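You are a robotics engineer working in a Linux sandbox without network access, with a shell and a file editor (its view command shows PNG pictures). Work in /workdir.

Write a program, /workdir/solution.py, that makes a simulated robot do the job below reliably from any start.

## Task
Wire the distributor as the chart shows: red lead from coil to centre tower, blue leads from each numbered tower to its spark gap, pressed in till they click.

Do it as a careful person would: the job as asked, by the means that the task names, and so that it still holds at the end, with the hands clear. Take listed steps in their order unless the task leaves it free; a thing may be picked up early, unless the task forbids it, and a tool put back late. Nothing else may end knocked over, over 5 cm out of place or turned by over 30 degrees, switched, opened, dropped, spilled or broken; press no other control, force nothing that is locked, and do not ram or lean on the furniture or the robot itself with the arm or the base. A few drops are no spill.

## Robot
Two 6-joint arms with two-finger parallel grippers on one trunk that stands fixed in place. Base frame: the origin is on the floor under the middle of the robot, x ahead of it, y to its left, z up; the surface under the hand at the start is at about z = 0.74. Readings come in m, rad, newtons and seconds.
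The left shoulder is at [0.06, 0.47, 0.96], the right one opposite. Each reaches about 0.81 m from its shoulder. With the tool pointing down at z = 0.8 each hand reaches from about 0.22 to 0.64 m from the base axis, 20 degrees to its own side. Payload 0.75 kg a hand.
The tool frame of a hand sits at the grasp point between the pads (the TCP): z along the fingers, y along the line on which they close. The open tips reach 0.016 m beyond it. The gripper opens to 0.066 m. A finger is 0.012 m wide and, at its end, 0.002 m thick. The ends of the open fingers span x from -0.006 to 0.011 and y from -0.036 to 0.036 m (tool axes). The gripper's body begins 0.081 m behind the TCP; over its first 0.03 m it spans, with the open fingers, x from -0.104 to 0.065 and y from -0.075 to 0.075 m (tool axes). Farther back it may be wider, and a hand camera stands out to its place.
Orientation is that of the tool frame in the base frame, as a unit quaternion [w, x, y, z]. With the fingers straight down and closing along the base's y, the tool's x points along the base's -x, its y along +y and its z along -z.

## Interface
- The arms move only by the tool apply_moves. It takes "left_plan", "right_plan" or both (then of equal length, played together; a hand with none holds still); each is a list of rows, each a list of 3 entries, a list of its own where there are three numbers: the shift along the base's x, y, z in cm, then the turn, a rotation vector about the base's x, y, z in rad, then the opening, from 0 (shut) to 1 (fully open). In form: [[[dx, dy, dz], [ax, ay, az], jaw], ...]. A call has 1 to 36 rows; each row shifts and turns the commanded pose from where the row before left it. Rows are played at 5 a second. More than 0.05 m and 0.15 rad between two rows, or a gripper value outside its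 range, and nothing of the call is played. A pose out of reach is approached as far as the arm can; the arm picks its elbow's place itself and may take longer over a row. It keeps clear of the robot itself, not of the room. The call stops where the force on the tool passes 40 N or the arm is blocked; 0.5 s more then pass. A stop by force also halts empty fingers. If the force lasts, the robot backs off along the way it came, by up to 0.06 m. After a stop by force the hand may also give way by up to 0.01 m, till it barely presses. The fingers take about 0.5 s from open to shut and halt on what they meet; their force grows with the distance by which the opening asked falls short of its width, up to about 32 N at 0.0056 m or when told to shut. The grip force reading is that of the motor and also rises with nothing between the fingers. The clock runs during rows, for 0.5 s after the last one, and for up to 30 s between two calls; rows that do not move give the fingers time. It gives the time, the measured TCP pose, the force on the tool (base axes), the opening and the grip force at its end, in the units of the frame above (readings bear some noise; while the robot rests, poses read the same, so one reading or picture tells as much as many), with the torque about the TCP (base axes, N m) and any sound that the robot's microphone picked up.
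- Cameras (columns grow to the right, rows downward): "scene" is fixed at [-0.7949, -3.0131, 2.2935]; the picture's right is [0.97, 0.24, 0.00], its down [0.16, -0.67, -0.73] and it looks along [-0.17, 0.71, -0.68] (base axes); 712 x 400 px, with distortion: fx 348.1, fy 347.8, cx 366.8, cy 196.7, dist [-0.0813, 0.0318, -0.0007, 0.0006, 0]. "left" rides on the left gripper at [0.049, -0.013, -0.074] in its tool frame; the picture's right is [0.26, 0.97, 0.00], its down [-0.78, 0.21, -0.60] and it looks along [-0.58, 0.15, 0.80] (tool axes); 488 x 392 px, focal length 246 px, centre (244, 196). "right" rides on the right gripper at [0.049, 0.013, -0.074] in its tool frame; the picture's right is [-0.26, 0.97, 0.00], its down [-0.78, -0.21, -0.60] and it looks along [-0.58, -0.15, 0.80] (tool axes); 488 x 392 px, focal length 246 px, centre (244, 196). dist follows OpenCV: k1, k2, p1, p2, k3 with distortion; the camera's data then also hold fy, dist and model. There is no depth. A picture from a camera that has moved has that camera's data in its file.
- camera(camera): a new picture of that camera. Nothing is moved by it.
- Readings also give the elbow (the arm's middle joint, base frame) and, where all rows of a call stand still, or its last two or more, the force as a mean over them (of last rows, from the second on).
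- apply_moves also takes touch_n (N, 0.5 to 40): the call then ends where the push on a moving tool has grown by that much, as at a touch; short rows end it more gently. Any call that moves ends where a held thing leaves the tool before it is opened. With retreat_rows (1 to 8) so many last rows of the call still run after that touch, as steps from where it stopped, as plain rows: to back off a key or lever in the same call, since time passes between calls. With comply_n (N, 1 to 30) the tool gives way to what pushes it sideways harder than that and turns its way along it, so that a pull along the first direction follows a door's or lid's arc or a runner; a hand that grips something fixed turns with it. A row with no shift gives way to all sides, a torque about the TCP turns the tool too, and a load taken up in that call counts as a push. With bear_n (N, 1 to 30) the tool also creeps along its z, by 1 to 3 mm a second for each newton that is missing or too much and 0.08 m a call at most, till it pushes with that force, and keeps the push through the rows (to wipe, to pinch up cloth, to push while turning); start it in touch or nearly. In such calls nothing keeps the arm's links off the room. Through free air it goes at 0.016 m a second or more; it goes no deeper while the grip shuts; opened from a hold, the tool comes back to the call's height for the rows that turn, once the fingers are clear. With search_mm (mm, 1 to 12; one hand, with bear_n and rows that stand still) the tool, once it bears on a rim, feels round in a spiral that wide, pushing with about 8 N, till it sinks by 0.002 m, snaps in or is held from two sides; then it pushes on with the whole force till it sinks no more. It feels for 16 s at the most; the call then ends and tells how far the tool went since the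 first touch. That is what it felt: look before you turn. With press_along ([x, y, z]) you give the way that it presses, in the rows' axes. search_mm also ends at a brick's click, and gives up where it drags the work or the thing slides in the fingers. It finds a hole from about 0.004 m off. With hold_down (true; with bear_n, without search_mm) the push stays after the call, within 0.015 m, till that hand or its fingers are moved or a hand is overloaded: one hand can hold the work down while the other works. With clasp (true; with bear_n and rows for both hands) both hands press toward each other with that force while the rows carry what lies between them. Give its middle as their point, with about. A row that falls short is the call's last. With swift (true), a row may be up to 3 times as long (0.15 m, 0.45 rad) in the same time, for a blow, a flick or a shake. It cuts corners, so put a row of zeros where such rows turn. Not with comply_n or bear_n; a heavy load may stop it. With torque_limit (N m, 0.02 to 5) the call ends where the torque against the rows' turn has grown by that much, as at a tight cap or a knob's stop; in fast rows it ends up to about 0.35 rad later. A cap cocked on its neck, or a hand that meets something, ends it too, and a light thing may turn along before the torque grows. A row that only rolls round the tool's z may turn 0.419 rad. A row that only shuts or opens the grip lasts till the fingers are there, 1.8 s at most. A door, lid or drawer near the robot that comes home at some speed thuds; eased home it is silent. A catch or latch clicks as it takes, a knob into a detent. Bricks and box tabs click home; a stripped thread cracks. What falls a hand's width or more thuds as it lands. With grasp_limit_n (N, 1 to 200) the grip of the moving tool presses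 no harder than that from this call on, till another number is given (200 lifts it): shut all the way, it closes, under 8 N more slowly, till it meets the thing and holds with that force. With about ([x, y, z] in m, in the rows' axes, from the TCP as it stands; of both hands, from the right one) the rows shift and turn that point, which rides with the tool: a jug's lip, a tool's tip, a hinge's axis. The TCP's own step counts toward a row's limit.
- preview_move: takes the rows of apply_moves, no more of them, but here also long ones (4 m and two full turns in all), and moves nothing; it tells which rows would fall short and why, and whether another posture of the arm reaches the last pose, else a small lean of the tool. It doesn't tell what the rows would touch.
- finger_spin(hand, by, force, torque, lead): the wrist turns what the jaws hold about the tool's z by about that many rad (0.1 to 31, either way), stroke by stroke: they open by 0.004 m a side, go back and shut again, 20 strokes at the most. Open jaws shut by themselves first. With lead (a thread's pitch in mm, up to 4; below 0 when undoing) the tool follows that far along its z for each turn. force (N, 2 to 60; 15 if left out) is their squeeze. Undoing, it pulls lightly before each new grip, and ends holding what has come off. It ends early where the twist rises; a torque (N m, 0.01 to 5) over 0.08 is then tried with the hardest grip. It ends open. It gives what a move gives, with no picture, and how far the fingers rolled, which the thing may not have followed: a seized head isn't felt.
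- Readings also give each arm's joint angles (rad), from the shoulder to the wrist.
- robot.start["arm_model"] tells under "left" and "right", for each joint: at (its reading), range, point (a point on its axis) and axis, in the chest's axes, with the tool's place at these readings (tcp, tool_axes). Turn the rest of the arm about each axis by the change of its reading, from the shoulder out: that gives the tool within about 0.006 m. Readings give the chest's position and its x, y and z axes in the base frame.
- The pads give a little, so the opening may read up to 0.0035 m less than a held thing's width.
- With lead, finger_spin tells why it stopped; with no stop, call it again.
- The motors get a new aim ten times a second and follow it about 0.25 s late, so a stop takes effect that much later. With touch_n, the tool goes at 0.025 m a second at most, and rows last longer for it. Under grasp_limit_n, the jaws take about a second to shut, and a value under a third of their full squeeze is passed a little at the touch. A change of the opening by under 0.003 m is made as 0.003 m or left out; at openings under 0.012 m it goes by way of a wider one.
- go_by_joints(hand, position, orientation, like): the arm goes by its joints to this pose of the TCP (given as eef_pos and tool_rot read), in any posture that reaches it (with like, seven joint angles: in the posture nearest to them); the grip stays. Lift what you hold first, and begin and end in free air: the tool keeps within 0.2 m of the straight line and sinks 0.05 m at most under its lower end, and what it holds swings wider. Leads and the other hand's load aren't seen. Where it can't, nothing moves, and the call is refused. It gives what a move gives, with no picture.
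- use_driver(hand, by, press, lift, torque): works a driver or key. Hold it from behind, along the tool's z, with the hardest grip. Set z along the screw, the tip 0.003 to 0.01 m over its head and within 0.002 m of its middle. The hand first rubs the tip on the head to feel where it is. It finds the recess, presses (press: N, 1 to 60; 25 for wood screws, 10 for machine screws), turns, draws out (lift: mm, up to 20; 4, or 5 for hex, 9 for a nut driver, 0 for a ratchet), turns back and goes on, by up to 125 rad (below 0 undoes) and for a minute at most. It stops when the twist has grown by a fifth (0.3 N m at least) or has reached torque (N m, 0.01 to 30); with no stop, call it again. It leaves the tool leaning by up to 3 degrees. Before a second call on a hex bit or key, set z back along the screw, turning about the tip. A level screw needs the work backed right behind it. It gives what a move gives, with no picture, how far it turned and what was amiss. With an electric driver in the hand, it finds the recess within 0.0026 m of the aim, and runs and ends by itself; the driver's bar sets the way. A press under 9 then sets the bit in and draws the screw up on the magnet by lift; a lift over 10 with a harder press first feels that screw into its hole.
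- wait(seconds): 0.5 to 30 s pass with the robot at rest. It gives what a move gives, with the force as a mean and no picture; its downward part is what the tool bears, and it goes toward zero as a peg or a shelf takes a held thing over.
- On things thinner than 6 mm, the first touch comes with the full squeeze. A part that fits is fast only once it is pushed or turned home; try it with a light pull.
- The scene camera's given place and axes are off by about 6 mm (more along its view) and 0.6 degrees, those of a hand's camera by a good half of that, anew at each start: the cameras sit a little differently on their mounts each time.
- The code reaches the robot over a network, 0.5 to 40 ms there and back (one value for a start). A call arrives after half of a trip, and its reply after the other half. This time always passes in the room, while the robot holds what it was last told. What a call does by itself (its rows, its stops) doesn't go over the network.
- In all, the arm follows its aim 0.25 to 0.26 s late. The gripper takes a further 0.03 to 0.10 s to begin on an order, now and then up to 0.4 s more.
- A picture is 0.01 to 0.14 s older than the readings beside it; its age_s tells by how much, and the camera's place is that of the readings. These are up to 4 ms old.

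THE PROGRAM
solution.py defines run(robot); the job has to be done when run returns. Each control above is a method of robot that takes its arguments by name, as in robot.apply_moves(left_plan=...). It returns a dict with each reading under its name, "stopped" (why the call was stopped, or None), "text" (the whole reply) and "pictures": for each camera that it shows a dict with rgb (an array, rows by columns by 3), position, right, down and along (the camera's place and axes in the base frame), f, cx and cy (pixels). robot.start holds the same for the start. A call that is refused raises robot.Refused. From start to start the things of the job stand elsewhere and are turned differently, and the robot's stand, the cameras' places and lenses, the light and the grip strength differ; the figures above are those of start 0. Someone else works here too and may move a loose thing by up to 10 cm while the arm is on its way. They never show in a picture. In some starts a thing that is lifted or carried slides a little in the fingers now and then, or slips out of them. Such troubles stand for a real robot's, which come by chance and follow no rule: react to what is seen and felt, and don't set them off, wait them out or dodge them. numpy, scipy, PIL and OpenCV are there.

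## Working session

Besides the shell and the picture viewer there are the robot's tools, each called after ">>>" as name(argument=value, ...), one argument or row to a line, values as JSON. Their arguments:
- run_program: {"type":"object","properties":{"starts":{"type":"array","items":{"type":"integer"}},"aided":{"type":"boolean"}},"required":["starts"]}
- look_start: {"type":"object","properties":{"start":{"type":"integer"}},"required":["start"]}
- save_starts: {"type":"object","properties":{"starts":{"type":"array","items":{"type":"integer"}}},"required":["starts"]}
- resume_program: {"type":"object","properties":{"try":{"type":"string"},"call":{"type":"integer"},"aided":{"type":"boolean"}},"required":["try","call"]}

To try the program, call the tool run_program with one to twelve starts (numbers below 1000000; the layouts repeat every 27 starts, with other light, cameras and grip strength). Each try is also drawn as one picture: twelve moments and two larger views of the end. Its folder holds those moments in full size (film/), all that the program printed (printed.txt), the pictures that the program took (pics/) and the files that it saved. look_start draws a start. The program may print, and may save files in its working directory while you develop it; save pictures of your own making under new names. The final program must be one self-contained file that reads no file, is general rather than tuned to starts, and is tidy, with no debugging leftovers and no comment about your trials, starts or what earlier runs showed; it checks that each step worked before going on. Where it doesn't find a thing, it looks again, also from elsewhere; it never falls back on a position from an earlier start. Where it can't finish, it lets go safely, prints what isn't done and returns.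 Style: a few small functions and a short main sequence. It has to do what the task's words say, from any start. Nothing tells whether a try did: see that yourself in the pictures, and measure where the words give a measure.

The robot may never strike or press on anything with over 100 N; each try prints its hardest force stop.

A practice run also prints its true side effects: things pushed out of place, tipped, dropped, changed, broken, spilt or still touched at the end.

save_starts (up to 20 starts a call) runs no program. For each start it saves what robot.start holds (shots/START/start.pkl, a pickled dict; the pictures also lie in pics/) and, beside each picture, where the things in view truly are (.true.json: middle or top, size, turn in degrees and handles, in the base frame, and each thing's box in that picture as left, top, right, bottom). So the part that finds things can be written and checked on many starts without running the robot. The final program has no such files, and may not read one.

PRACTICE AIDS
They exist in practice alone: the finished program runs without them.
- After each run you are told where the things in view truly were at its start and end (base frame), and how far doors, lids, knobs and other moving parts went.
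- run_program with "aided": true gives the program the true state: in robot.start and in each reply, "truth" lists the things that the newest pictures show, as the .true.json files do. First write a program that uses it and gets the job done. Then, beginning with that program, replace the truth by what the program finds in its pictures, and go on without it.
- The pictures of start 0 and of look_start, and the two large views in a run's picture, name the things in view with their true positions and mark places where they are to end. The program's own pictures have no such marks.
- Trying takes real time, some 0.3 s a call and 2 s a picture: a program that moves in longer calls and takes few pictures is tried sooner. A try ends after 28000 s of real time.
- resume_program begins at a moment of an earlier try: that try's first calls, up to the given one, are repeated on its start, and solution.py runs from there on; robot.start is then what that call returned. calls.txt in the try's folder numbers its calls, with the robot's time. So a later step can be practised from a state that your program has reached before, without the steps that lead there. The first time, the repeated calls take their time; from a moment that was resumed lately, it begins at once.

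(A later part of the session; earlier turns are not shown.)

```bash
cd /workdir && cat src/i_main.py && cat dev/tail.py
```

```text
# ---------------------------------------------------------------- one lead

def usual_costs(bench, arm):
    """How awkward a lead without kinks is to plug in, for each side on which its free boot may hang; 0 is for unknown."""
    costs = {side: plan(bench, arm, usual_grip(), usual_free_boot(usual_grip(), bench.lead.colour, side))[0] for side in (1, -1)}
    return {**costs, 0: max(costs.values())}


def choose_boot(bench, arm, boots):
    """The lying boot that suits the lead best, how its lead lies and the slant of the grip. A steep grip only serves to move a lead."""
    lies, costs = how_they_lie(boots), usual_costs(bench, arm)
    tilts = {0: 9, -20 * DEG: 10, **{tilt: cost for (_, tilt), (cost, _) in onward_costs(bench, [arm], bench.lead.sockets[0]).items()}}
    choices = []
    for boot in boots:
        _, side, bend, untidy = lies[boot]
        cost = (min(costs[side] - min(costs.values()), 4) + 8 * ramp(-side * bend, 3 * DEG, 9 * DEG) + 0.5 * untidy + 6 * boot.clutter
                + 4 * (1 - boot.agree) + 8 * boot.tip[0] + 10 * abs(boot.tip[1] - bench.board.origin[1]) - 20 * draped(bench, boot)
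                + 4 * bench.failures("boot", boot.tip, 0.025) + sum(5 * (np.linalg.norm(boot.tip - tip) < near) for tip in bench.awkward for near in (0.025, 0.09))
                + 30 * (arm is bench.left and boot.colour == "blue" and boot.tip[1] < bench.board.origin[1]))
        choices += [(cost + extra, table_grip(boot, tilt), boot, lies[boot], tilt) for tilt, extra in tilts.items()]
    note([(b.colour, b.at(.027)[:2], round(bearing(b.axis) / DEG), b.clutter, int(lies[b].side), round(lies[b].bend / DEG), lies[b].untidy) for b in boots])
    return bench.easiest(arm, choices, 0.004, 0, 0.028)[2:]


def clear_board(bench, arm, colour):
    """Moves a lead that has fallen on the board to the table."""
    heading, middle = bench.heading(arm, 50), bench.board.world(np.array([-0.03, 0.05 * arm.side, 0.05]))
    boot = find_loose(bench, arm, middle, 0.22, colour, heading)
    if boot:
        take_loose(bench, boot, loose_grip(bench, boot, {(arm, tilt): (0, heading) for tilt in TILTS}))
        arm.go(*bench.nearly(arm, np.r_[arm.pose()[0][:2], 1.02], arm.pose()[1]), 1, 0.03)
        put_down(bench, arm)


def fetch(bench, arm, lead):
    """Takes a lead by one of its boots; what lies in the way is moved first."""
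    bench.use(arm)
    due = sum(name not in bench.plugged for other in LEADS if other[:2] == lead[:2] for name in other.sockets)
    tidied = bool(bench.failed)
    for x in (0.22, 0.22, 0.36, 0.22, 0.22):
        bench.lying = boots_on_table(bench, arm, x)
        boots = [boot for boot in bench.lying if boot.colour == lead.colour]
        on_top = [other for other in bench.lying for boot in boots if boot.tangled and not tidied
                  and other.colour == "blue" and np.linalg.norm(other.at(0.14) - boot.at(0.027)) < 0.13]
        if len(boots) < due - 1 and bench.dropped:
            bench.dropped = False
            clear_board(bench, arm, lead.colour)
        elif boots:
            boot, lie, tilt = choose_boot(bench, arm, list(set(on_top)) or boots)
            note('chosen', boot.colour, boot.at(.027), round(tilt / DEG))
            bench.choice, bench.side, others = ("boot", boot.tip), lie.side, bench.lying
            bench.lying = [other for other in others if other not in (boot, lie.fellow)]
            pick_up(bench, arm, boot, tilt, others)
            if tilt > 0 and not on_top:
                return
            put_down(bench, arm)
            tidied = True
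    bench.dropped = True
    raise Trouble(f"no {lead.colour} lead can be taken")


def settled(bench, boot, entry):
    """Where a hanging boot ends when the other is carried into its socket: its pin slides little on what it meets squarely."""
    def blocked(tips, depth=0.0):
        return np.all([(bench.clearances(tips + step) <= 0) | (tips[:, 2] + step[2] < TABLE)
                       for step in depth * np.array([EX, -EX, EY, -EY, EZ])], axis=0)

    height = 0.034 + entry.rise
    tips = np.array([*[boot.tip + lift * EZ for lift in np.arange(0, height + 0.004, 0.004)],
                     *[way_back(boot.tip + height * EZ, entry, distance) for distance in np.arange(0, 0.11, 0.005)],
                     *[way_back(boot.tip + lift * EZ, entry, 0.11) for lift in np.arange(height, 0.32, 0.004)]])
    tips = tips[np.flatnonzero(blocked(tips, 0.008)).max(initial=0):]
    tip = tips[blocked(tips).argmin()]
    for axis in bench.board.axes.T[:2]:
        slide = np.linspace(tip, tip + 0.5 * axis * ((boot.tip - tip) @ axis), 10)
        tip = tip if blocked(slide).any() else slide[-1]
    spin = turn(np.cross(boot.axis, (boot.tip - tip) * [1, 1, 0]) / 0.22)
    return Boot(tip, spin @ boot.axis, boot.colour, boot.tail @ spin.T)


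def hanging_cost(bench, boot, entry, other):
    """How badly a free boot would hang: against the board, among the cables, or so that the lead must twist."""
    top, rest = bench.board.socket(entry.socket), settled(bench, boot, entry)
    leg, lift = np.array([rest.at(s) for s in (0.02, 0.04, 0.07, 0.11, 0.15)]), rest.tip[2] - boot.tip[2]
    pinch = max(ramp(np.hypot(*(boot.at(0.04) - bench.board.socket(name))[:2]), 0.04, 0.02) for name in (entry.socket, *bench.plugged))
    twist = wrap(bearing(boot.at(0.054) - top) - bearing(bench.board.socket(other) - top))
    lies_down = ramp(lift, 0.04, 0.07)
    cramped = ramp(bench.room(leg[:3] + 0.04 * lies_down * EZ, 0.004), 0.012 + 0.04 * lies_down, -0.008)
    return (2 * min(lift / 0.04, 1.5) ** 2 + 6 * cramped + 0.6 * twist ** 2 + 10 * pinch + 6 * ramp(rest.at(0.03)[0], 0.3, 0.25)
            + 3 * sum(bench.snag(leg - distance * level(entry.way), 0.008) for distance in (0, 0.03, 0.06)))


def plan(bench, arm, held, free):
    """The first socket and heading after which the free boot is best taken and plugged in, and where it will hang."""
    before, plans, rise = bench.plugged, [], np.clip((held.tip - free.tip) @ held.axis - 0.083, 0, 0.1)
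    for first, second in (bench.lead.sockets, bench.lead.sockets[::-1]):
        choices = []
        for entry in entries(bench, arm, held, first):
            entry = entry._replace(rise=rise)
            boot = carried(free, *upright_pose(held, bench.board.socket(first) - PIN * EZ, entry.heading))
            cost = entry.cost + hanging_cost(bench, boot, entry, second) + 12 * first.startswith("tower") + 3 * first.startswith("centre")
            choices.append((cost, entry, settled(bench, boot, entry)))
        bench.plugged = before + (first,)
        onward = onward_costs(bench, bench.arms, second)
        for cost, entry, boot in sorted(choices)[:12]:
            if not plans or cost < min(plans)[0]:
                plans.append((cost + loose_grip(bench, boot, onward, 10).cost, entry, boot))
        bench.plugged = before
    return min(plans)


def first_end(bench, arm):
    """Plugs in the held boot; a lead that hangs awkwardly is laid down again, to be taken otherwise or for a later gap."""
    free = free_boot(bench, arm) or usual_free_boot(arm.held, bench.lead.colour, bench.side or arm.side)
    bench.side = np.sign(free.at(0.15)[1])
    cost, entry, bench.expected = plan(bench, arm, arm.held, free)
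    note('plan', entry.socket, round(entry.heading / DEG), 'cost', cost, (bench.board.local(bench.expected.at(0.027)) / MM).round(), bench.expected.axis.round(2))
    crossed_legs = bench.lead.colour == "blue" and (arm.held.at(0.027) - free.at(0.027)) @ arm.held.axis < 0.06
    if bench.rejections <= (bench.lead in LEADS[2:4]) + crossed_legs:
        if crossed_legs or cost > 7 and cost > min(usual_costs(bench, arm).values()) + 6:
            bench.rejections += 1
            put_down(bench, arm)
            bench.awkward.append(bench.choice[1])
            raise Trouble("the lead hangs awkwardly from this boot")
    bench.patience = max(cost, 6) + 8
    plug(bench, arm, entry)


def blackness(view, boot):
    return sample(colour_maps(view), view.project(boot.at(np.arange(0.03, 0.043, 0.002)[:, None]))[None])[0, :, 0].mean()


def filled(bench, arm, name):
    """Looks from three sides whether a boot stands in a socket."""
    boot, signs = Boot(bench.board.socket(name) - 0.011 * EZ, EZ), []
    bench.use(arm)
    for degrees in (15, 50, 85):
        if bench.aim_at(arm, boot.at(0.03), bench.heading(arm, degrees), 38 * DEG, 0.21):
            view, agree = bench.close_look(arm), 0
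            with suppress(Trouble):
                agree = refind(view, boot, 0.006, lambda fit: np.r_[(fit.tip - boot.tip) / [0.002, 0.002, 0.006], (fit.axis - EZ) / 0.1], 0.3).agree
            signs.append(blackness(view, boot) * ramp(agree, 0.15, 0.55))
            note('filled', name, blackness(view, boot), agree)
    return sum(signs) > 0.4 * len(signs)


def resume(bench, arm, name):
    """Looks whether a mishap has left the boot standing in its socket, and if so presses it home."""
    if filled(bench, arm, name):
        boot = Boot(bench.board.socket(name) - 0.011 * EZ, EZ, bench.lead.colour)
        grip = loose_grip(bench, boot, onward_costs(bench, bench.arms, name))
        take_loose(bench, boot, grip)
        plug(bench, grip.arm, *entries(bench, grip.arm, grip.arm.held, name, [bearing(grip.toward)]))
    bench.doubtful = None


def find_free_end(bench, lead, onward):
    """Looks for the free boot of a lead that is half in: where it should hang, and then as far as its cable reaches."""
    if bench.expected:
        grip, middle = loose_grip(bench, bench.expected, onward), bench.expected.at(0.027)
        heading = bearing(grip.toward + 0.3 * level(onward[grip.arm, TILT][1]))
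        yield find_loose(bench, grip.arm, middle, 0.11, lead.colour, heading)
    own = getattr(bench, lead.hand)
    for arm, ahead, aside in ((own, -0.03, 0.08), (own, -0.1, -0.03), (bench.other(own), -0.03, 0.06)):
        middle = np.r_[bench.anchor()[:2] + [ahead, aside * arm.side], TABLE + 0.05]
        yield find_loose(bench, arm, middle, 0.22, lead.colour, bench.heading(arm, 50))


def better_place(bench, boot, onward):
    """The way round the lead's first socket to where its free boot would be easier to take, as places of the pin."""
    anchor, choices = bench.anchor(), []
    for swing in np.array([-120, -90, -60, -30, 30, 60, 90, 120]) * DEG:
        arc = np.array([anchor + 0.085 * level(bearing(boot.tip - anchor) + share * swing) for share in (1 / 3, 2 / 3, 1)])
        plumb = arc[-1] - np.outer(np.arange(0, anchor[2] - TABLE, 0.002), EZ)
        foot = plumb[bench.clearances(plumb) > 0].min(axis=0, initial=2)
        if foot[2] < TABLE + 0.03 and bench.clearances(arc + 0.004 * EZ).min() > 0:
            cost = loose_grip(bench, Boot(foot, EZ), onward, 10).cost + abs(swing) + 30 * bench.snag(arc + 0.06 * EZ, 0.01)
            choices.append((cost, [*arc + 0.004 * EZ, foot]))
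    if not choices:
        raise Trouble("there is no better place for the free boot")
    return min(choices, key=lambda choice: choice[0])[1]


def draw_out(bench, boot, onward):
    """Lifts a free boot that can't be got at by its cable, and stands it in a better place."""
    tips, along = better_place(bench, boot, onward), unit(boot.tail[-1] - boot.tail[-5])
    piece = Boot(boot.tip + boot.tail[-3] - GRIP_AT * along, along)
    grip = loose_grip(bench, piece, {(arm, TILT): (-5 * arm.side * np.sign(tips[-1] - boot.tip)[1], bench.heading(arm, 60)) for arm in bench.arms})
    arm, (point, axes) = grip.arm, grip_pose(piece, grip.toward, TILT, 0.004)
    note('draw', arm.name, grip.cost, round(bearing(grip.toward) / DEG), (bench.board.local(np.array([boot.tip, point, *tips])) / MM).round().tolist())
    bench.use(arm)
    bench.choice, arm.opening = (arm.name, grip.toward), 0.036
    bench.travel(arm, *bench.nearly(arm, point - 0.06 * axes[:, 2], axes))
    arm.go(point, axes, 0.6, 0.004)
    arm.grip(0)
    note('cable', arm.width / MM)
    if not 0.002 < arm.width < 0.011:
        raise Trouble("the fingers missed the cable")
    for tip in (np.r_[boot.tip[:2], tips[0][2]], *tips):
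        arm.go(*bench.nearly(arm, point + tip - boot.tip, axes), 0.6, 0.015)
    bench.expected = Boot(tips[-1], EZ, boot.colour)
    arm.release(0.036)
    arm.go(*bench.nearly(arm, arm.pose()[0] - 0.06 * axes[:, 2], axes), 1, 0.03)


def second_end(bench, name):
    """Takes the free boot and plugs it in; where it is too hard to get at, it is only moved."""
    onward = onward_costs(bench, bench.arms, name)
    boot = next(filter(None, find_free_end(bench, bench.lead, onward)), None)
    if not boot:
        raise Trouble(f"the free boot for the {name} can't be found")
    grip, bench.expected = loose_grip(bench, boot, onward), boot
    if grip.cost > bench.patience and len(boot.tail) and boot.colour == "blue":
        bench.patience += 10
        return draw_out(bench, boot, onward)
    bench.patience -= 3
    take_loose(bench, boot, grip)
    plug(bench, grip.arm, min(entries(bench, grip.arm, grip.arm.held, name)))


def put_back(bench, arm):
    """Takes a boot that is still held back to where it hung, or lays its lead on the table, unless it stands in its socket."""
    point, axes = arm.pose()
    stands = bench.doubtful and np.linalg.norm(arm.place(arm.held.at(PIN)) - bench.board.socket(bench.doubtful[1])) < 0.009
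    if not arm.has_boot():
        bench.dropped = True
    elif not stands and np.linalg.norm(point - arm.taken_at[0]) > 0.015:
        arm.go(*bench.nearly(arm, point + 0.035 * EZ, axes), 0.5, 1)
        put_down(bench, arm) if bench.anchor() is None else bench.travel(arm, *arm.taken_at)


def back_out(bench, arm):
    """After a mishap: puts back what is held, frees the hand and parks both arms."""
    bench.failed.append(bench.choice)
    bench.choice = None, None
    with suppress(Trouble):
        bench.dismiss_watcher()
    with suppress(Trouble):
        arm.relax()
        if arm.held is not None:
            put_back(bench, arm)
    for veer in (0, 0.8, -0.8):
        with suppress(Trouble):
            arm.release(max(arm.opening, 0.026))
            axes = arm.pose()[1]
            heading = bearing(axes[:, 2] - axes[:, 0])
            if bench.room(*arm.balls(*arm.pose(), arm.opening)) < 0.06:
                arm.go(*bench.nearly(arm, arm.pose()[0] - 0.015 * axes[:, 2], axes), 0.7, 1)
            if bench.snag(*arm.balls(*arm.pose(), arm.opening)) > 0:
                withdraw(bench, arm, Entry(0, None, heading, heading - veer * arm.side), 0.08)
            bench.park(arm)
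            return bench.park(bench.other(arm))


def wire(bench, lead):
    """Plugs in both ends of a lead, starting again from what is found after each mishap."""
    bench.begin(lead)
    arm = getattr(bench, lead.hand)
    while empty := [name for name in lead.sockets if name not in bench.plugged]:
        if len(bench.failed) >= TRIES:
            raise Trouble(f"the lead from the {lead.sockets[0]} to the {lead.sockets[1]} won't go in")
        try:
            mark(bench, lead)
            if bench.doubtful:
                resume(bench, *bench.doubtful)
            elif len(empty) == 2:
                fetch(bench, arm, lead)
                first_end(bench, arm)
            else:
                second_end(bench, *empty)
            if bench.anchor() is None:
                bench.park(bench.busy)
        except Trouble as trouble:
            oops(trouble)
            back_out(bench, bench.busy)


def inspect(bench, arm):
    """Looks the board over, and strikes off the sockets whose boot has come out again."""
    bench.use(arm)
    views = [bench.close_look(arm) for degrees in (35, 75)
             if bench.aim_at(arm, bench.board.world(np.array([-0.01, 0, 0.16])), bench.heading(arm, degrees), 40 * DEG, 0.36)]
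    note('inspect', [[round(blackness(view, boot), 1) for boot in bench.seated()] for view in views])
    bench.plugged = tuple(name for name, boot in zip(bench.plugged, bench.seated())
                          if any(blackness(view, boot) > 0.3 for view in views) or any(filled(bench, hand, name) for hand in bench.arms))
    bench.park(arm)


def run(robot):
    bench = Bench(robot)
    try:
        bench.survey()
        for _ in range(2):
            if len(bench.plugged) < len(SOCKETS):
                for lead in LEADS:
                    wire(bench, lead)
                for arm in bench.arms:
                    inspect(bench, arm)
    except Trouble as trouble:
        print(f"Stopped: {trouble}")
    empty = [name for name in SOCKETS if name not in bench.plugged]
    print(f"Not wired: {', '.join(empty)}" if empty else "All five leads are in.")

# ---- development only
import pickle, sys, traceback
np.set_printoptions(precision=3, suppress=True, linewidth=220, floatmode='maxprec')
LOG = []; CALLS = [0]; TRUTH = [None]; VIEWS = []
def fmt(x):
    if isinstance(x, np.ndarray): return str(x.round(1 if np.abs(x).max() > 1.5 else 3))
    if isinstance(x, (float, np.floating)): return f'{x:.2f}'
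    if isinstance(x, (list, tuple)): return '(' + ' '.join(map(fmt, x)) + ')'
    return str(x)
OUT = open('notes.txt', 'w')
def note(*a):
    OUT.write(f'c{CALLS[0]} p{len(LOG) - 1} ' + ' '.join(map(fmt, a)) + '\n'); OUT.flush()
class Spy:
    def __init__(s, robot): s.robot = robot; s.start = robot.start; s.Refused = robot.Refused
    def __getattr__(s, k):
        def f(**kw):
            CALLS[0] += 1; r = getattr(s.robot, k)(**kw); TRUTH[0] = r.get('truth')
            extra = [l[:260] for l in r['text'].split('\n') if not l.startswith(('left_', 'right_', 'chest', 'time', 'stops so far')) and 'joints allow' not in l and l != 'heard: snap']
            if k == 'camera': s.last = r['pictures'][kw['camera']]
            elif extra or r['stopped']: note('!!', 'snap' in r['text'], [e.replace('out of reach, approached as far as the arm can', 'oor').replace('(the readings are from after the stop)', '') for e in extra])
            return r
        return f
_look = Arm.look
def look(self):
    if len(LOG) > 400: raise RuntimeError('budget')
    v = _look(self); rgb = self.robot.last['rgb']
    LOG.append(dict(jpg=cv2.imencode('.jpg', rgb, [1, 97])[1], arm=self.name, tag=sys._getframe(1).f_code.co_name + '/' + sys._getframe(2).f_code.co_name, eye0=v.eye, axes0=v.axes, f=v.f,
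                    reading=self.reading, errors=self.errors, mount=self.mount, truth=TRUTH[0], call=CALLS[0], width=self.width, fits=[], view=v.__dict__,
                    board=None if BENCH[0].board is None else (*BENCH[0].board.origin[:2], BENCH[0].board.yaw)))
    v.log = LOG[-1]
    for old in LOG[:-6]:
        if 'view' in old: d = old.pop('view'); old.update(eye=d['eye'], axes=d['axes'])
    return v
Arm.look = look
_fitted = Boot.fitted
def fitted(self, views, *a, **k):
    b = _fitted(self, views, *a, **k); views[0].log['fits'].append((b.tip, b.axis, b.agree)); return b
Boot.fitted = fitted
BENCH = [None]
_init = Bench.__init__
def init(self, robot): BENCH[0] = self; _init(self, robot)
Bench.__init__ = init
STATES = {}
TRIES = 9
def mark(bench, lead):
    arm = getattr(bench, lead.hand); note('=====', LEADS.index(lead), len(bench.plugged), arm.reply['time'])
    keep = lambda o, skip: {k: v for k, v in o.__dict__.items() if k not in skip}; e = bench.expected
    STATES[CALLS[0]] = dict(lead=LEADS.index(lead), board=(*bench.board.origin[:2], bench.board.yaw), plugged=bench.plugged, expected=e and (e.tip, e.axis, e.colour),
        lying=[(b.tip, b.axis, b.colour) for b in bench.lying], arms={n: pickle.loads(pickle.dumps(keep(getattr(bench, n), ('robot', 'reply', 'held')))) for n in ('left', 'right')})
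    pickle.dump(STATES, open('states.pkl', 'wb'))
def oops(trouble):
    tb = traceback.extract_tb(sys.exc_info()[2]); note('OOPS', str(trouble)[:60], '/'.join(f.name for f in tb[1:])); A = BENCH[0].busy; note('  at', (BENCH[0].board.local(A.pose()[0]) / MM).round(), A.pose()[1][:, 2], A.q.round(2), A.force, A.torque)
    bench = BENCH[0]; arm = bench.busy; other = bench.left if arm is bench.right else bench.right
    if np.linalg.norm(other.pose()[0] - bench.park_pose(other)[0]) < .05 and np.linalg.norm(arm.pose()[0] - bench.board.origin) < .3:
        with suppress(Trouble):
            bench.aim_at(other, bench.board.world(np.array([-.02, 0, .15])), bench.heading(other, 65), 45 * DEG, .45); observe(other); bench.travel(other, *bench.park_pose(other), 2)
def observe(arm): arm.look(); note('observed')
def resumed(robot):
    import base64
    st = pickle.loads(base64.b64decode(RESUME)); bench = Bench(robot); bench.board = Board(*st['board']); bench.plugged = st['plugged']; bench.lying = [Boot(*b) for b in st['lying']]
    bench.expected = st['expected'] and Boot(*st['expected'])
    for n, d in st['arms'].items(): getattr(bench, n).__dict__.update(d)
    bench.busy = getattr(bench, LEADS[st['lead']].hand)
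    for lead in LEADS[st['lead']:st['lead'] + COUNT]: wire(bench, lead)
    print(bench.plugged)
_run = resumed if 'RESUME' in globals() else run
def run(robot):
    try: _run(Spy(robot))
    except Exception: note('EXC', repr(sys.exc_info()[1])[:150], [f.name for f in traceback.extract_tb(sys.exc_info()[2])][2:], traceback.extract_tb(sys.exc_info()[2])[-1].lineno); print(repr(sys.exc_info()[1])[:150])
    for old in LOG:
        if 'view' in old: d = old.pop('view'); old.update(eye=d['eye'], axes=d['axes'])
    pickle.dump(LOG, open('log.pkl', 'wb'))
```

```bash
cd /workdir && cat src/g_grip.py
```

```text
# ---------------------------------------------------------------- holding a boot

TILT = 38 * DEG        # the fingers slant toward the pin, so that the camera sees it and the hand clears the posts
TILTS = np.array([22, 30, 38]) * DEG
BENDS = np.arange(-50, 51) * DEG
GRIP_AT = 0.032        # from the pin's tip


def grip_pose(boot, toward, tilt, depth=None):
    """The tool pose that takes a boot from a given side; the boot's axis passes depth beyond the TCP."""
    depth = depth or 0.008 + 0.003 * ramp(boot.axis[2], 0.7, 0.4)
    toward = unit(toward - (toward @ boot.axis) * boot.axis)
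    z = np.cos(tilt) * toward - np.sin(tilt) * boot.axis
    x = -np.cos(tilt) * boot.axis - np.sin(tilt) * toward
    return boot.at(GRIP_AT) - depth * z, np.c_[x, np.cross(z, x), z]


def carried(boot, point, axes):
    return Boot(point + axes @ boot.tip, axes @ boot.axis, boot.colour, boot.tail @ axes.T)


def in_tool(boot, point, axes):
    return Boot((boot.tip - point) @ axes, boot.axis @ axes, boot.colour, boot.tail @ axes)


def carry_pose(held, tip, axis, toward):
    """The tool pose that gives the held boot this place and axis, with the hand looking toward a direction."""
    forward = unit(np.cross(EY, held.axis))
    forward *= np.sign(forward[2])
    axes = np.c_[toward, np.cross(axis, toward), axis] @ np.c_[forward, np.cross(held.axis, forward), held.axis].T
    return tip - axes @ held.tip, axes


def upright_pose(held, tip, heading):
    return carry_pose(held, tip, EZ, level(heading))


def refind(view, boot, spread, belief, least=0.45, others=()):
    """Finds a boot again near where it is expected, without taking one of the others for it."""
    sight = unit(boot.at(0.027) - view.eye)
    across = unit(np.cross(boot.axis, sight))
    count = int(spread / 0.002)
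    middles = grid(boot.at(0.027), (across * 0.002, count), (np.cross(sight, across) * 0.002, count), (sight * 0.008, 1))
    guesses = best_boots(view, middles, fan(boot.axis, sight, 5 * DEG, 3 + count // 4), 0.08, 3)
    guesses = [Boot(guess.tip, guess.axis, boot.colour) for guess in guesses] + [boot]
    fits = [guess.fitted([view], belief) for guess in guesses]
    fits = [fit for fit in fits if fit.agree >= least and not any(fit.overlaps(other, view.eye) for other in others)]
    if not fits:
        raise Trouble("the boot is not where it was expected")
    return max(fits, key=lambda fit: fit.agree - np.linalg.norm(fit.at(0.027) - boot.at(0.027)) * 5)


def measure_held(arm, view, pin_free=True):
    """Where the boot sits in the fingers now. A pull on the cable can pivot it there, which only a free pin shows."""
    if not arm.has_boot():
        raise Trouble("there is no boot between the fingers")
    point, axes = arm.seen_pose(view)
    last, fits = carried(arm.held, point, axes), []
    for swing in np.array([0, -15, 15, -30, 30] if pin_free else [0]) * DEG:
        before = last.moved(np.r_[0, 0, 0, swing * axes[:, 1]])

        def belief(boot):
            return np.r_[(boot.at(GRIP_AT) - point) @ axes[:, 1] / 0.003, (boot.at(0.027) - before.at(0.027)) / 0.003,
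                         (boot.axis - before.axis) @ axes / ([0.1, 0.03, 0.1] if swing else 0.03)]

        with suppress(Trouble):
            fits.append(refind(view, before, 0.012, belief, least=0.25))
    if not fits:
        raise Trouble("the boot in the fingers can't be made out")
    boot = max(fits, key=lambda fit: fit.agree - 0.6 * np.linalg.norm(fit.axis - last.axis))
    if np.linalg.norm(boot.axis - last.axis) > .09: note('pivot', round(np.arcsin(-boot.axis @ axes[:, 2]) / DEG), boot.agree, fits[0].agree)
    arm.held = in_tool(boot, point, axes)
    return boot


def shut_on(arm, boot, pose):
    """Shuts the fingers on a boot that lies between them, and checks the grip."""
    arm.grip(0)
    arm.held, arm.taken_at = in_tool(boot, *pose), arm.pose()
    arm.held.tip[1] = 0
    measure_held(arm, arm.look())
    grip = arm.held.at(GRIP_AT)
    note('held', (grip / MM).round(1), arm.held.axis, arm.width / MM)
    if grip[2] > 0.0175 or abs((grip - 0.01 * EZ) @ arm.held.axis) > 0.007:
        raise Trouble("the boot sits badly in the fingers")


# ---------------------------------------------------------------- boots that lie on the table

def lying(boot):
    return [boot.axis[2] / 0.08, (boot.at(0.027)[2] - TABLE - 0.008) / 0.006]


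def clutter(view, boot):
    """How much lies across the boot or where the fingers have to go."""
    maps, across = colour_maps(view), unit(np.cross(EZ, boot.axis))
    beside = [grid(boot.at(0.028) + 0.0145 * side * across, (boot.axis * 0.003, 4), (across * 0.002, 1)) for side in (1, -1)]
    upon = grid(boot.at(0.025), (boot.axis * 0.002, 10))
    return (sum(sample(maps, view.project(spots)[None])[0][:, [0, 2, 3]].max(axis=1).mean() for spots in beside)
            + 3 * sample(maps, view.project(upon)[None])[0][:, 2:].max(axis=1).mean())


def blue_beside(bench, view, boot):
    """How much blue cable lies on and round a boot; the board's plate is blue too, and left out."""
    spots = grid(boot.at(0.027), (boot.axis * 0.003, 10), (unit(np.cross(EZ, boot.axis)) * 0.003, 4))
    return (sample(colour_maps(view), view.project(spots)[None])[0][:, 3] * (bench.clearances(spots) > 0.015)).mean()


def cable_fan(view, boot):
    """For each of BENDS, how much cable lies on a line that leaves the boot at that angle."""
    lines = [boot.at(0.054) + np.outer(np.arange(0.01, 0.15, 0.004), level(bearing(boot.axis) + angle)) for angle in BENDS]
    cable = sample(colour_maps(view), view.project(np.array(lines) * [1, 1, 0] + (TABLE + 0.004) * EZ))
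    return np.convolve(cable[..., 2 if boot.colour == "red" else 3].sum(axis=1), [1, 2, 1], "same")


def boots_on_table(bench, arm, x=0.22):
    """Looks over the table on this arm's side and before the board."""
    boots = []
    arm.opening = FULL_OPENING
    for offset in (0.46, 0.31, 0.14):
        y = np.clip(bench.board.origin[1] + offset * arm.side, -0.52, 0.52)
        bench.travel(arm, *bench.nearly(arm, np.array([x, y, 1.02]), tool_axes(0, 4 * DEG)), 2)
        view = arm.look()
        middles = grid(np.array([x + 0.15, y, TABLE + 0.009]), (EX * 0.003, 80), (EY * 0.003, 90))
        for guess in best_boots(view, middles, [level(a) for a in np.arange(0, 360, 10) * DEG], 0.2, 10):
            boot = guess.fitted([view], lying, (3, 2, 2))
            if boot.agree > 0.5 and bench.clearances(boot.at(0.027)[None])[0] > 0:
                boot.clutter, boot.cable = clutter(view, boot), cable_fan(view, boot)
                boot.tangled = boot.colour == "red" and blue_beside(bench, view, boot) > 0.05
                boots.append(boot)
    distinct = []
    for boot in sorted(boots, key=lambda b: -b.agree):
        same = [other for other in distinct if np.linalg.norm(boot.at(0.027) - other.at(0.027)) < 0.013]
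        if same:
            same[0].cable = np.maximum(same[0].cable, boot.cable)
        else:
            distinct.append(boot)
    return distinct


Lie = namedtuple("Lie", "fellow side bend untidy")    # side of the fellow boot and bend of the lead are positive to the left


def how_they_lie(boots):
    """Pairs the boots by their places; gives for each how its lead lies."""
    def mismatch(pair):
        a, b = pair
        gap = b.tip - a.tip
        return abs(np.linalg.norm(gap) - 0.044) / 0.02 + abs(gap @ unit(a.axis + b.axis)) / 0.015 + np.linalg.norm(a.axis - b.axis) / 0.2

    lies = {}
    for a, b in sorted(combinations(boots, 2), key=mismatch):
        if a.colour == b.colour and a not in lies and b not in lies and np.linalg.norm(a.tip - b.tip) < 0.12:
            for one, other in ((a, b), (b, a)):
                side = np.sign(np.cross(one.axis, other.at(0.04) - one.at(0.04))[2])
                lies[one] = Lie(other, side, BENDS[(a.cable + b.cable).argmax()], min(mismatch((a, b)), 4))
    return {boot: lies.get(boot, Lie(None, 0, 0, 4)) for boot in boots}


def table_grip(boot, tilt):
    """The grip on a lying boot that brings the fingertips just down to the table."""
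    return grip_pose(boot, -EZ, tilt, 0.016 + 0.006 * np.tan(abs(tilt)) - 0.0075 / np.cos(tilt))


def pick_up(bench, arm, boot, tilt, others):
    """Takes a boot from the table and lifts it; the fingers go down midway between it and its neighbours."""
    gap = min([np.linalg.norm(other.at(s) - boot.at(GRIP_AT)) for other in others if other is not boot
               for s in (0.015, 0.025, 0.035)] + [0.03])
    point, axes = table_grip(boot, tilt)
    arm.opening = 0.05
    bench.travel(arm, *bench.nearly(arm, point + 0.15 * EZ, axes), 2)
    for height, spread, arm.opening in ((0.07, 0.016, 0.05), (0.025, 0.008, max(gap - 0.002, 0.021))):
        arm.go(point + height * EZ, axes, 1, 0.004)
        boot = refind(arm.look(), boot, spread, lying)
        point, axes = table_grip(boot, tilt)
    arm.go(point + 0.012 * EZ, axes, 0.5, 0.0015)
    arm.shift(point - arm.pose()[0])
    shut_on(arm, boot, (point, axes))
    lift_lead(bench, arm, boot)


def draped(bench, boot):
    """Whether a lying boot's lead may reach onto the board."""
    return bench.clearances(np.array([boot.at(s) for s in np.arange(0, 0.2, 0.02)]) + 0.035 * EZ).min() < 0.02


def lift_lead(bench, arm, boot):
    """Draws the lead out from under what may lie on it, unless it could catch on a post, and lifts it."""
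    point, axes = arm.pose()
    if not draped(bench, boot):
        point = point - np.clip(point[0] - 0.27, 0, 0.08) * level(bearing(boot.axis))
        arm.go(*bench.nearly(arm, point + 0.025 * EZ, axes), 0.6, 0.02)
    arm.go(*bench.nearly(arm, point + 0.05 * EZ, axes), 0.6, 0.02)
    bench.travel(arm, *bench.easiest(arm, [(abs(x - 0.33) * 20, (np.array([x, point[1], 0.98]), axes))
                                           for x in np.arange(0.2, 0.5, 0.02)])[1], 1.2)


def put_down(bench, arm):
    """Lays the held lead on the freest part of the table on this arm's side; set down steeply, its legs don't cross."""
    def crowding(tip):
        mine = grid(tip + [0.1, 0.035 * bench.side, 0], (EX * 0.025, 4), (EY * 0.0175, 2 if bench.side else 4))
        gaps = [np.linalg.norm(mine - boot.at(s), axis=1).min() for boot in bench.lying for s in np.arange(0, 0.22, 0.02)]
        aside = (mine[:, 1] - bench.board.origin[1]) * arm.side
        return (5 * ramp(min(gaps, default=1), 0.04, 0) + 0.3 * sum(gap < 0.015 for gap in gaps) + abs(tip[0] - 0.26) * 10
                + aside.min() + 30 * ramp(aside.min(), 0.2, 0.16) + 1000 * max(aside.max() + 0.08 - TABLE_EDGES[1], 0))

    tips = [np.array([x, y, TABLE + 0.013]) for x in (0.22, 0.26, 0.3, 0.34) for y in np.arange(0, 0.57, 0.02) * arm.side
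            if x > bench.board.origin[0] - TABLE_EDGES[0] + 0.01]
    _, (point, axes), tip = bench.easiest(arm, [(crowding(tip), carry_pose(arm.held, tip, EX, -EZ), tip) for tip in tips])
    slopes = [(-slope / 20, turn(-EY * slope * DEG)) for slope in range(0, 76, 15)]
    for height in (0.2, 0.06):
        above = tip + [0, -0.015 * bench.side, height]
        bench.travel(arm, *bench.easiest(arm, [(cost, carry_pose(arm.held, above, spin[:, 0], -spin[:, 2])) for cost, spin in slopes])[1], 1.2)
    arm.go(*bench.nearly(arm, point + 0.015 * EZ, axes), 1, 0.008)
    arm.go(point, axes, 0.7, 0.02)
    bench.choice = "boot", arm.place(arm.held.tip)
    arm.release(0.03)
    arm.go(*bench.nearly(arm, point + 0.12 * EZ, axes), 1, 0.03)


# ---------------------------------------------------------------- boots that hang or lean anywhere

def loose_boots_in(bench, view, centre, radius, colour, known):
    """What one view shows of boots near a point, other than those known."""
    ahead = level(bearing(centre - view.eye))
    sight, across, count = unit(centre - view.eye), np.cross(EZ, ahead), int(radius / 0.003)
    middles = grid(centre, (sight * 0.025, count // 9), (across * 0.003, count), (np.cross(sight, across) * 0.003, count))
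    middles = middles[(np.linalg.norm(middles - centre, axis=1) < radius) & (middles[:, 2] > TABLE - 0.01)]
    axes = [unit(axis + slant * sight) for axis in fan(across, sight, 9 * DEG, 20) for slant in (0, -0.8)]
    guesses = [guess for guess in best_boots(view, middles, axes, 0.1, 24)
               if guess.colour == colour and not any(guess.overlaps(boot, view.eye) for boot in known)]
    boots = []
    for guess in guesses[:8]:
        boot = guess.fitted([view], lambda b: (b.axis - guess.axis) / 0.4)
        boot.score, boot.eye, boot.pixel = likeness(view, boot), view.eye, view.project(boot.at(0.03))
        boots.append(boot)
    return [boot for boot in boots if boot.score > 0.6]


def crossed(first, second):
    """The boot in space that fits two sightings best, scored by them and by how well they agree."""
    def misses(step):
        boot = first.moved(step)
        return np.concatenate([np.cross(unit(seen.at(s) - seen.eye), boot.at(s) - seen.eye) / 0.007
                               for seen in (first, second) for s in (0.002, 0.052)] + [step[3:] * 0.2])

    fit = least_squares(misses, np.zeros(6), x_scale=[0.01] * 3 + [0.3] * 3, max_nfev=20)
    boot = first.moved(fit.x)
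    boot.score = first.score + second.score - np.linalg.norm(fit.fun)
    return boot


def locate(bench, views, centre, radius, colour, known):
    """Takes one view after another till two of them agree on a loose boot; else gives a plain single sighting, or None."""
    def merit(boot):
        witnesses = sum(boot.overlaps(other, other.eye) and boot.axis @ other.axis > 0.6 for other in seen)
        return boot.score + 0.4 * max(witnesses - 2, 0)

    def best(boots, least):
        boots = [boot for boot in boots if merit(boot) > least and np.linalg.norm(boot.at(0.027) - centre) < radius
                 and bench.room(boot.at(0.027)[None], 0) > 0
                 and all(np.linalg.norm(boot.at(0.027) - other.at(0.027)) > 0.012 for other in known)]
        return max(boots, key=lambda boot: merit(boot) - 4 * np.linalg.norm(boot.at(0.027) - centre), default=None)

    taken, seen, pairs, boot = [], [], [], None
    for view in views:
        new = loose_boots_in(bench, view, centre, radius, colour, known)
        for a, b in product(seen, new):
            if np.linalg.norm(a.pixel - b.pixel) < 2.5:    # what keeps its place in the picture is background
                a.score = b.score = -9
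        pairs += [crossed(a, b) for a, b in product(seen, new) if unit(a.tip - a.eye) @ unit(b.tip - b.eye) < 0.97]
        taken, seen = taken + [view], seen + new
        note('seen', [(round(b.score, 2), round(b.agree, 2)) for b in new], 'pairs', sorted([round(b.score, 2) for b in pairs])[::-1][:3])
        if boot := best(pairs, max(2.6 - 0.2 * len(taken), 1.6)):
            boot.tail = trace_cable(boot, taken)
            break
    return boot or best(seen, 1.3)


def find_loose(bench, arm, centre, radius, colour, heading):
    """Looks for a loose boot near a point; one found from afar is looked at again from nearby."""
    def views():
        for veer, pitch in ((20, 48), (-20, 48), (0, 15), (55, 45), (-55, 45)):
            if bench.aim_at(arm, centre, heading + veer * DEG, pitch * DEG - (radius > 0.15) * 0.4, 0.12 + np.clip(radius, 0.07, 0.2)):
                yield bench.close_look(arm)

    bench.use(arm)
    boot = locate(bench, views(), centre, radius, colour, bench.seated() + bench.lying)
    if boot and radius > 0.15:
        return find_loose(bench, arm, boot.at(0.027), 0.07, colour, heading) or boot
    return boot


def usual_grip(tilt=TILT):
    """A boot as it is meant to sit in the fingers, in the tool's frame."""
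    upright = Boot(np.zeros(3), EZ)
    return in_tool(upright, *grip_pose(upright, EX, tilt, 0.01))


def usual_free_boot(held, colour, side):
    """Where the free boot of a lead without kinks hangs, in the tool's frame; side is 1 for left of the hand."""
    aside, drop = (0.045, 0.03) if colour == "red" else (0.058, 0.08)
    return Boot(held.tip + aside * side * EY - drop * held.axis, held.axis + 0.2 * side * EY, colour)


def showing_pose(bench, arm, tip, degrees):
    return bench.easiest(arm, [(5 * abs(veer), upright_pose(arm.held, tip, bench.heading(arm, degrees) + veer))
                               for veer in np.arange(-2, 3) * 0.1])[1]


def shown_boot(bench, arm, tip, headings, drop):
    """Turns the upright lead before the other hand's camera; gives a boot that hangs from it, in the tool's frame."""
    point, axes = upright_pose(arm.held, tip, bench.heading(arm, 55))

    def views():
        for pose in (showing_pose(bench, arm, tip, degrees) for degrees in headings):
            if arm.solve(*pose) is not None:
                bench.travel(arm, *pose)
                view, (now, turned) = bench.other(arm).look(), arm.pose()
                view.eye, view.axes = point + axes @ ((view.eye - now) @ turned), axes @ turned.T @ view.axes
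                yield view

    boot = locate(bench, views(), tip - drop * EZ, 0.16 + 0.6 * drop, arm.held.colour, [carried(arm.held, point, axes)])
    return boot and in_tool(boot, point, axes)


def free_boot(bench, arm):
    """How the held lead's other boot hangs, or None. A kinked lead flops over, and is held higher to be seen."""
    measure_held(arm, arm.look())
    watcher = bench.watcher = bench.other(arm)
    tip = min((np.array([x, bench.board.origin[1] + 0.24 * arm.side, 0.94]) for x in (0.32, 0.28, 0.36, 0.4, 0.24)),
              key=lambda tip: round(sum(bench.strain(arm, *showing_pose(bench, arm, tip, degrees), arm.width) for degrees in (55, 95))))
    bench.travel(arm, *showing_pose(bench, arm, tip, 55))
    any(bench.aim_at(watcher, tip - 0.02 * EZ, bench.heading(watcher, 75), 42 * DEG, distance) for distance in (0.28, 0.36))
    boot = shown_boot(bench, arm, tip, (55, 95, 20), 0) or shown_boot(bench, arm, tip + 0.14 * EZ, (20, 55, 95, 120, 75), 0.17)
    bench.dismiss_watcher()
    U = upright_pose(arm.held, 0 * EZ, 0)[1]; note('free', *([(U @ (boot.at(.027) - arm.held.at(.027)) / MM).round(), (U @ boot.axis).round(2)] if boot else ['unseen']))
    return boot


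Grip = namedtuple("Grip", "cost arm toward tilt opening")


def approach_cost(bench, arm, boot, point, axes, opening):
    """How awkward a pose is on the way to a loose boot; a hand that touches the cable pushes the boot away."""
    centres, radii = arm.balls(point, axes, opening)
    gap = (cdist(boot.tip + boot.tail[1:], centres) - radii).min(initial=1)
    return bench.strain(arm, point, axes, opening, 0.009) + 5 * ramp(gap, 0.012, -0.008)


def loose_grip(bench, boot, onward, step=6):
    """The best way to take a loose boot; onward gives for each arm and slant what follows: its cost and heading."""
    best = Grip(200, bench.left, EX, TILT, 0.028)
    for (arm, tilt), (later, heading) in sorted(onward.items(), key=lambda item: item[1]):
        for toward in fan(unit(np.cross(boot.axis, [0.6, 0.8, 0.001])), boot.axis, step * DEG, 180 // step):
            point, axes = grip_pose(boot, toward, tilt)
            for opening, extra in ((0.028, 0), (0.022, 1.5)):
                cost = later + extra + np.linalg.norm(toward - level(heading)) + 3 * bench.failures(arm.name, toward, 0.3)
                cost += 200 * (axes[2, 2] > 0.1)
                for back, share, most in ((0, 1, 100), (0.028, 0.5, 20), (0.06, 0.3, 20)):
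                    if cost < best.cost:
                        cost += share * min(most, approach_cost(bench, arm, boot, point - back * axes[:, 2], axes,
                                                                opening + 0.2 * max(back - 0.028, 0)))
                if cost < best.cost:
                    best = Grip(cost, arm, toward, tilt, opening)
    return best


def take_loose(bench, boot, grip):
    """Closes in on a loose boot by sight and takes it."""
    cost, arm, toward, tilt, opening = grip
    note('take', arm.name[0], (bench.board.local(boot.at(0.027)) / MM).round(), boot.axis.round(2), 'cost', cost, 'h', round(bearing(toward) / DEG), toward[2], round(tilt / DEG), round(opening / MM), (boot.tail[3::4] / MM).round().tolist())
    bench.use(arm)
    bench.choice = arm.name, toward
    for distance, spread, arm.opening in ((0.085, 0.02, 0.055), (0.055, 0.016, 0.04), (0.028, 0.012, opening)):
        point, axes = grip_pose(boot, toward, tilt)
        pose = bench.nearly(arm, point - distance * axes[:, 2], axes)
        if distance > 0.03 and arm.solve(*pose) is None:
            continue
        bench.travel(arm, *pose, 1.2, 0.12 * distance)
        view, before = bench.close_look(arm), boot
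        with suppress(Trouble):
            boot = refind(view, boot, spread, lambda b: np.r_[(b.axis - before.axis) / 0.1, (b.tip - before.tip) / (0.7 * spread)],
                          0.38, bench.seated())
            note('refound', (bench.board.local(boot.at(0.027)) / MM).round(), boot.axis.round(2), boot.agree)
    point, axes = grip_pose(boot, toward, tilt)
    if bench.room(*arm.balls(point, axes, 0.02)) < -0.004:
        raise Trouble("there is no room for the fingers at the loose boot")
    arm.go(*bench.nearly(arm, point + arm.pose()[0] - arm.seen_pose(view)[0], axes, 0.02), 0.5, 0.0025)
    shut_on(arm, boot, (point, axes))
```

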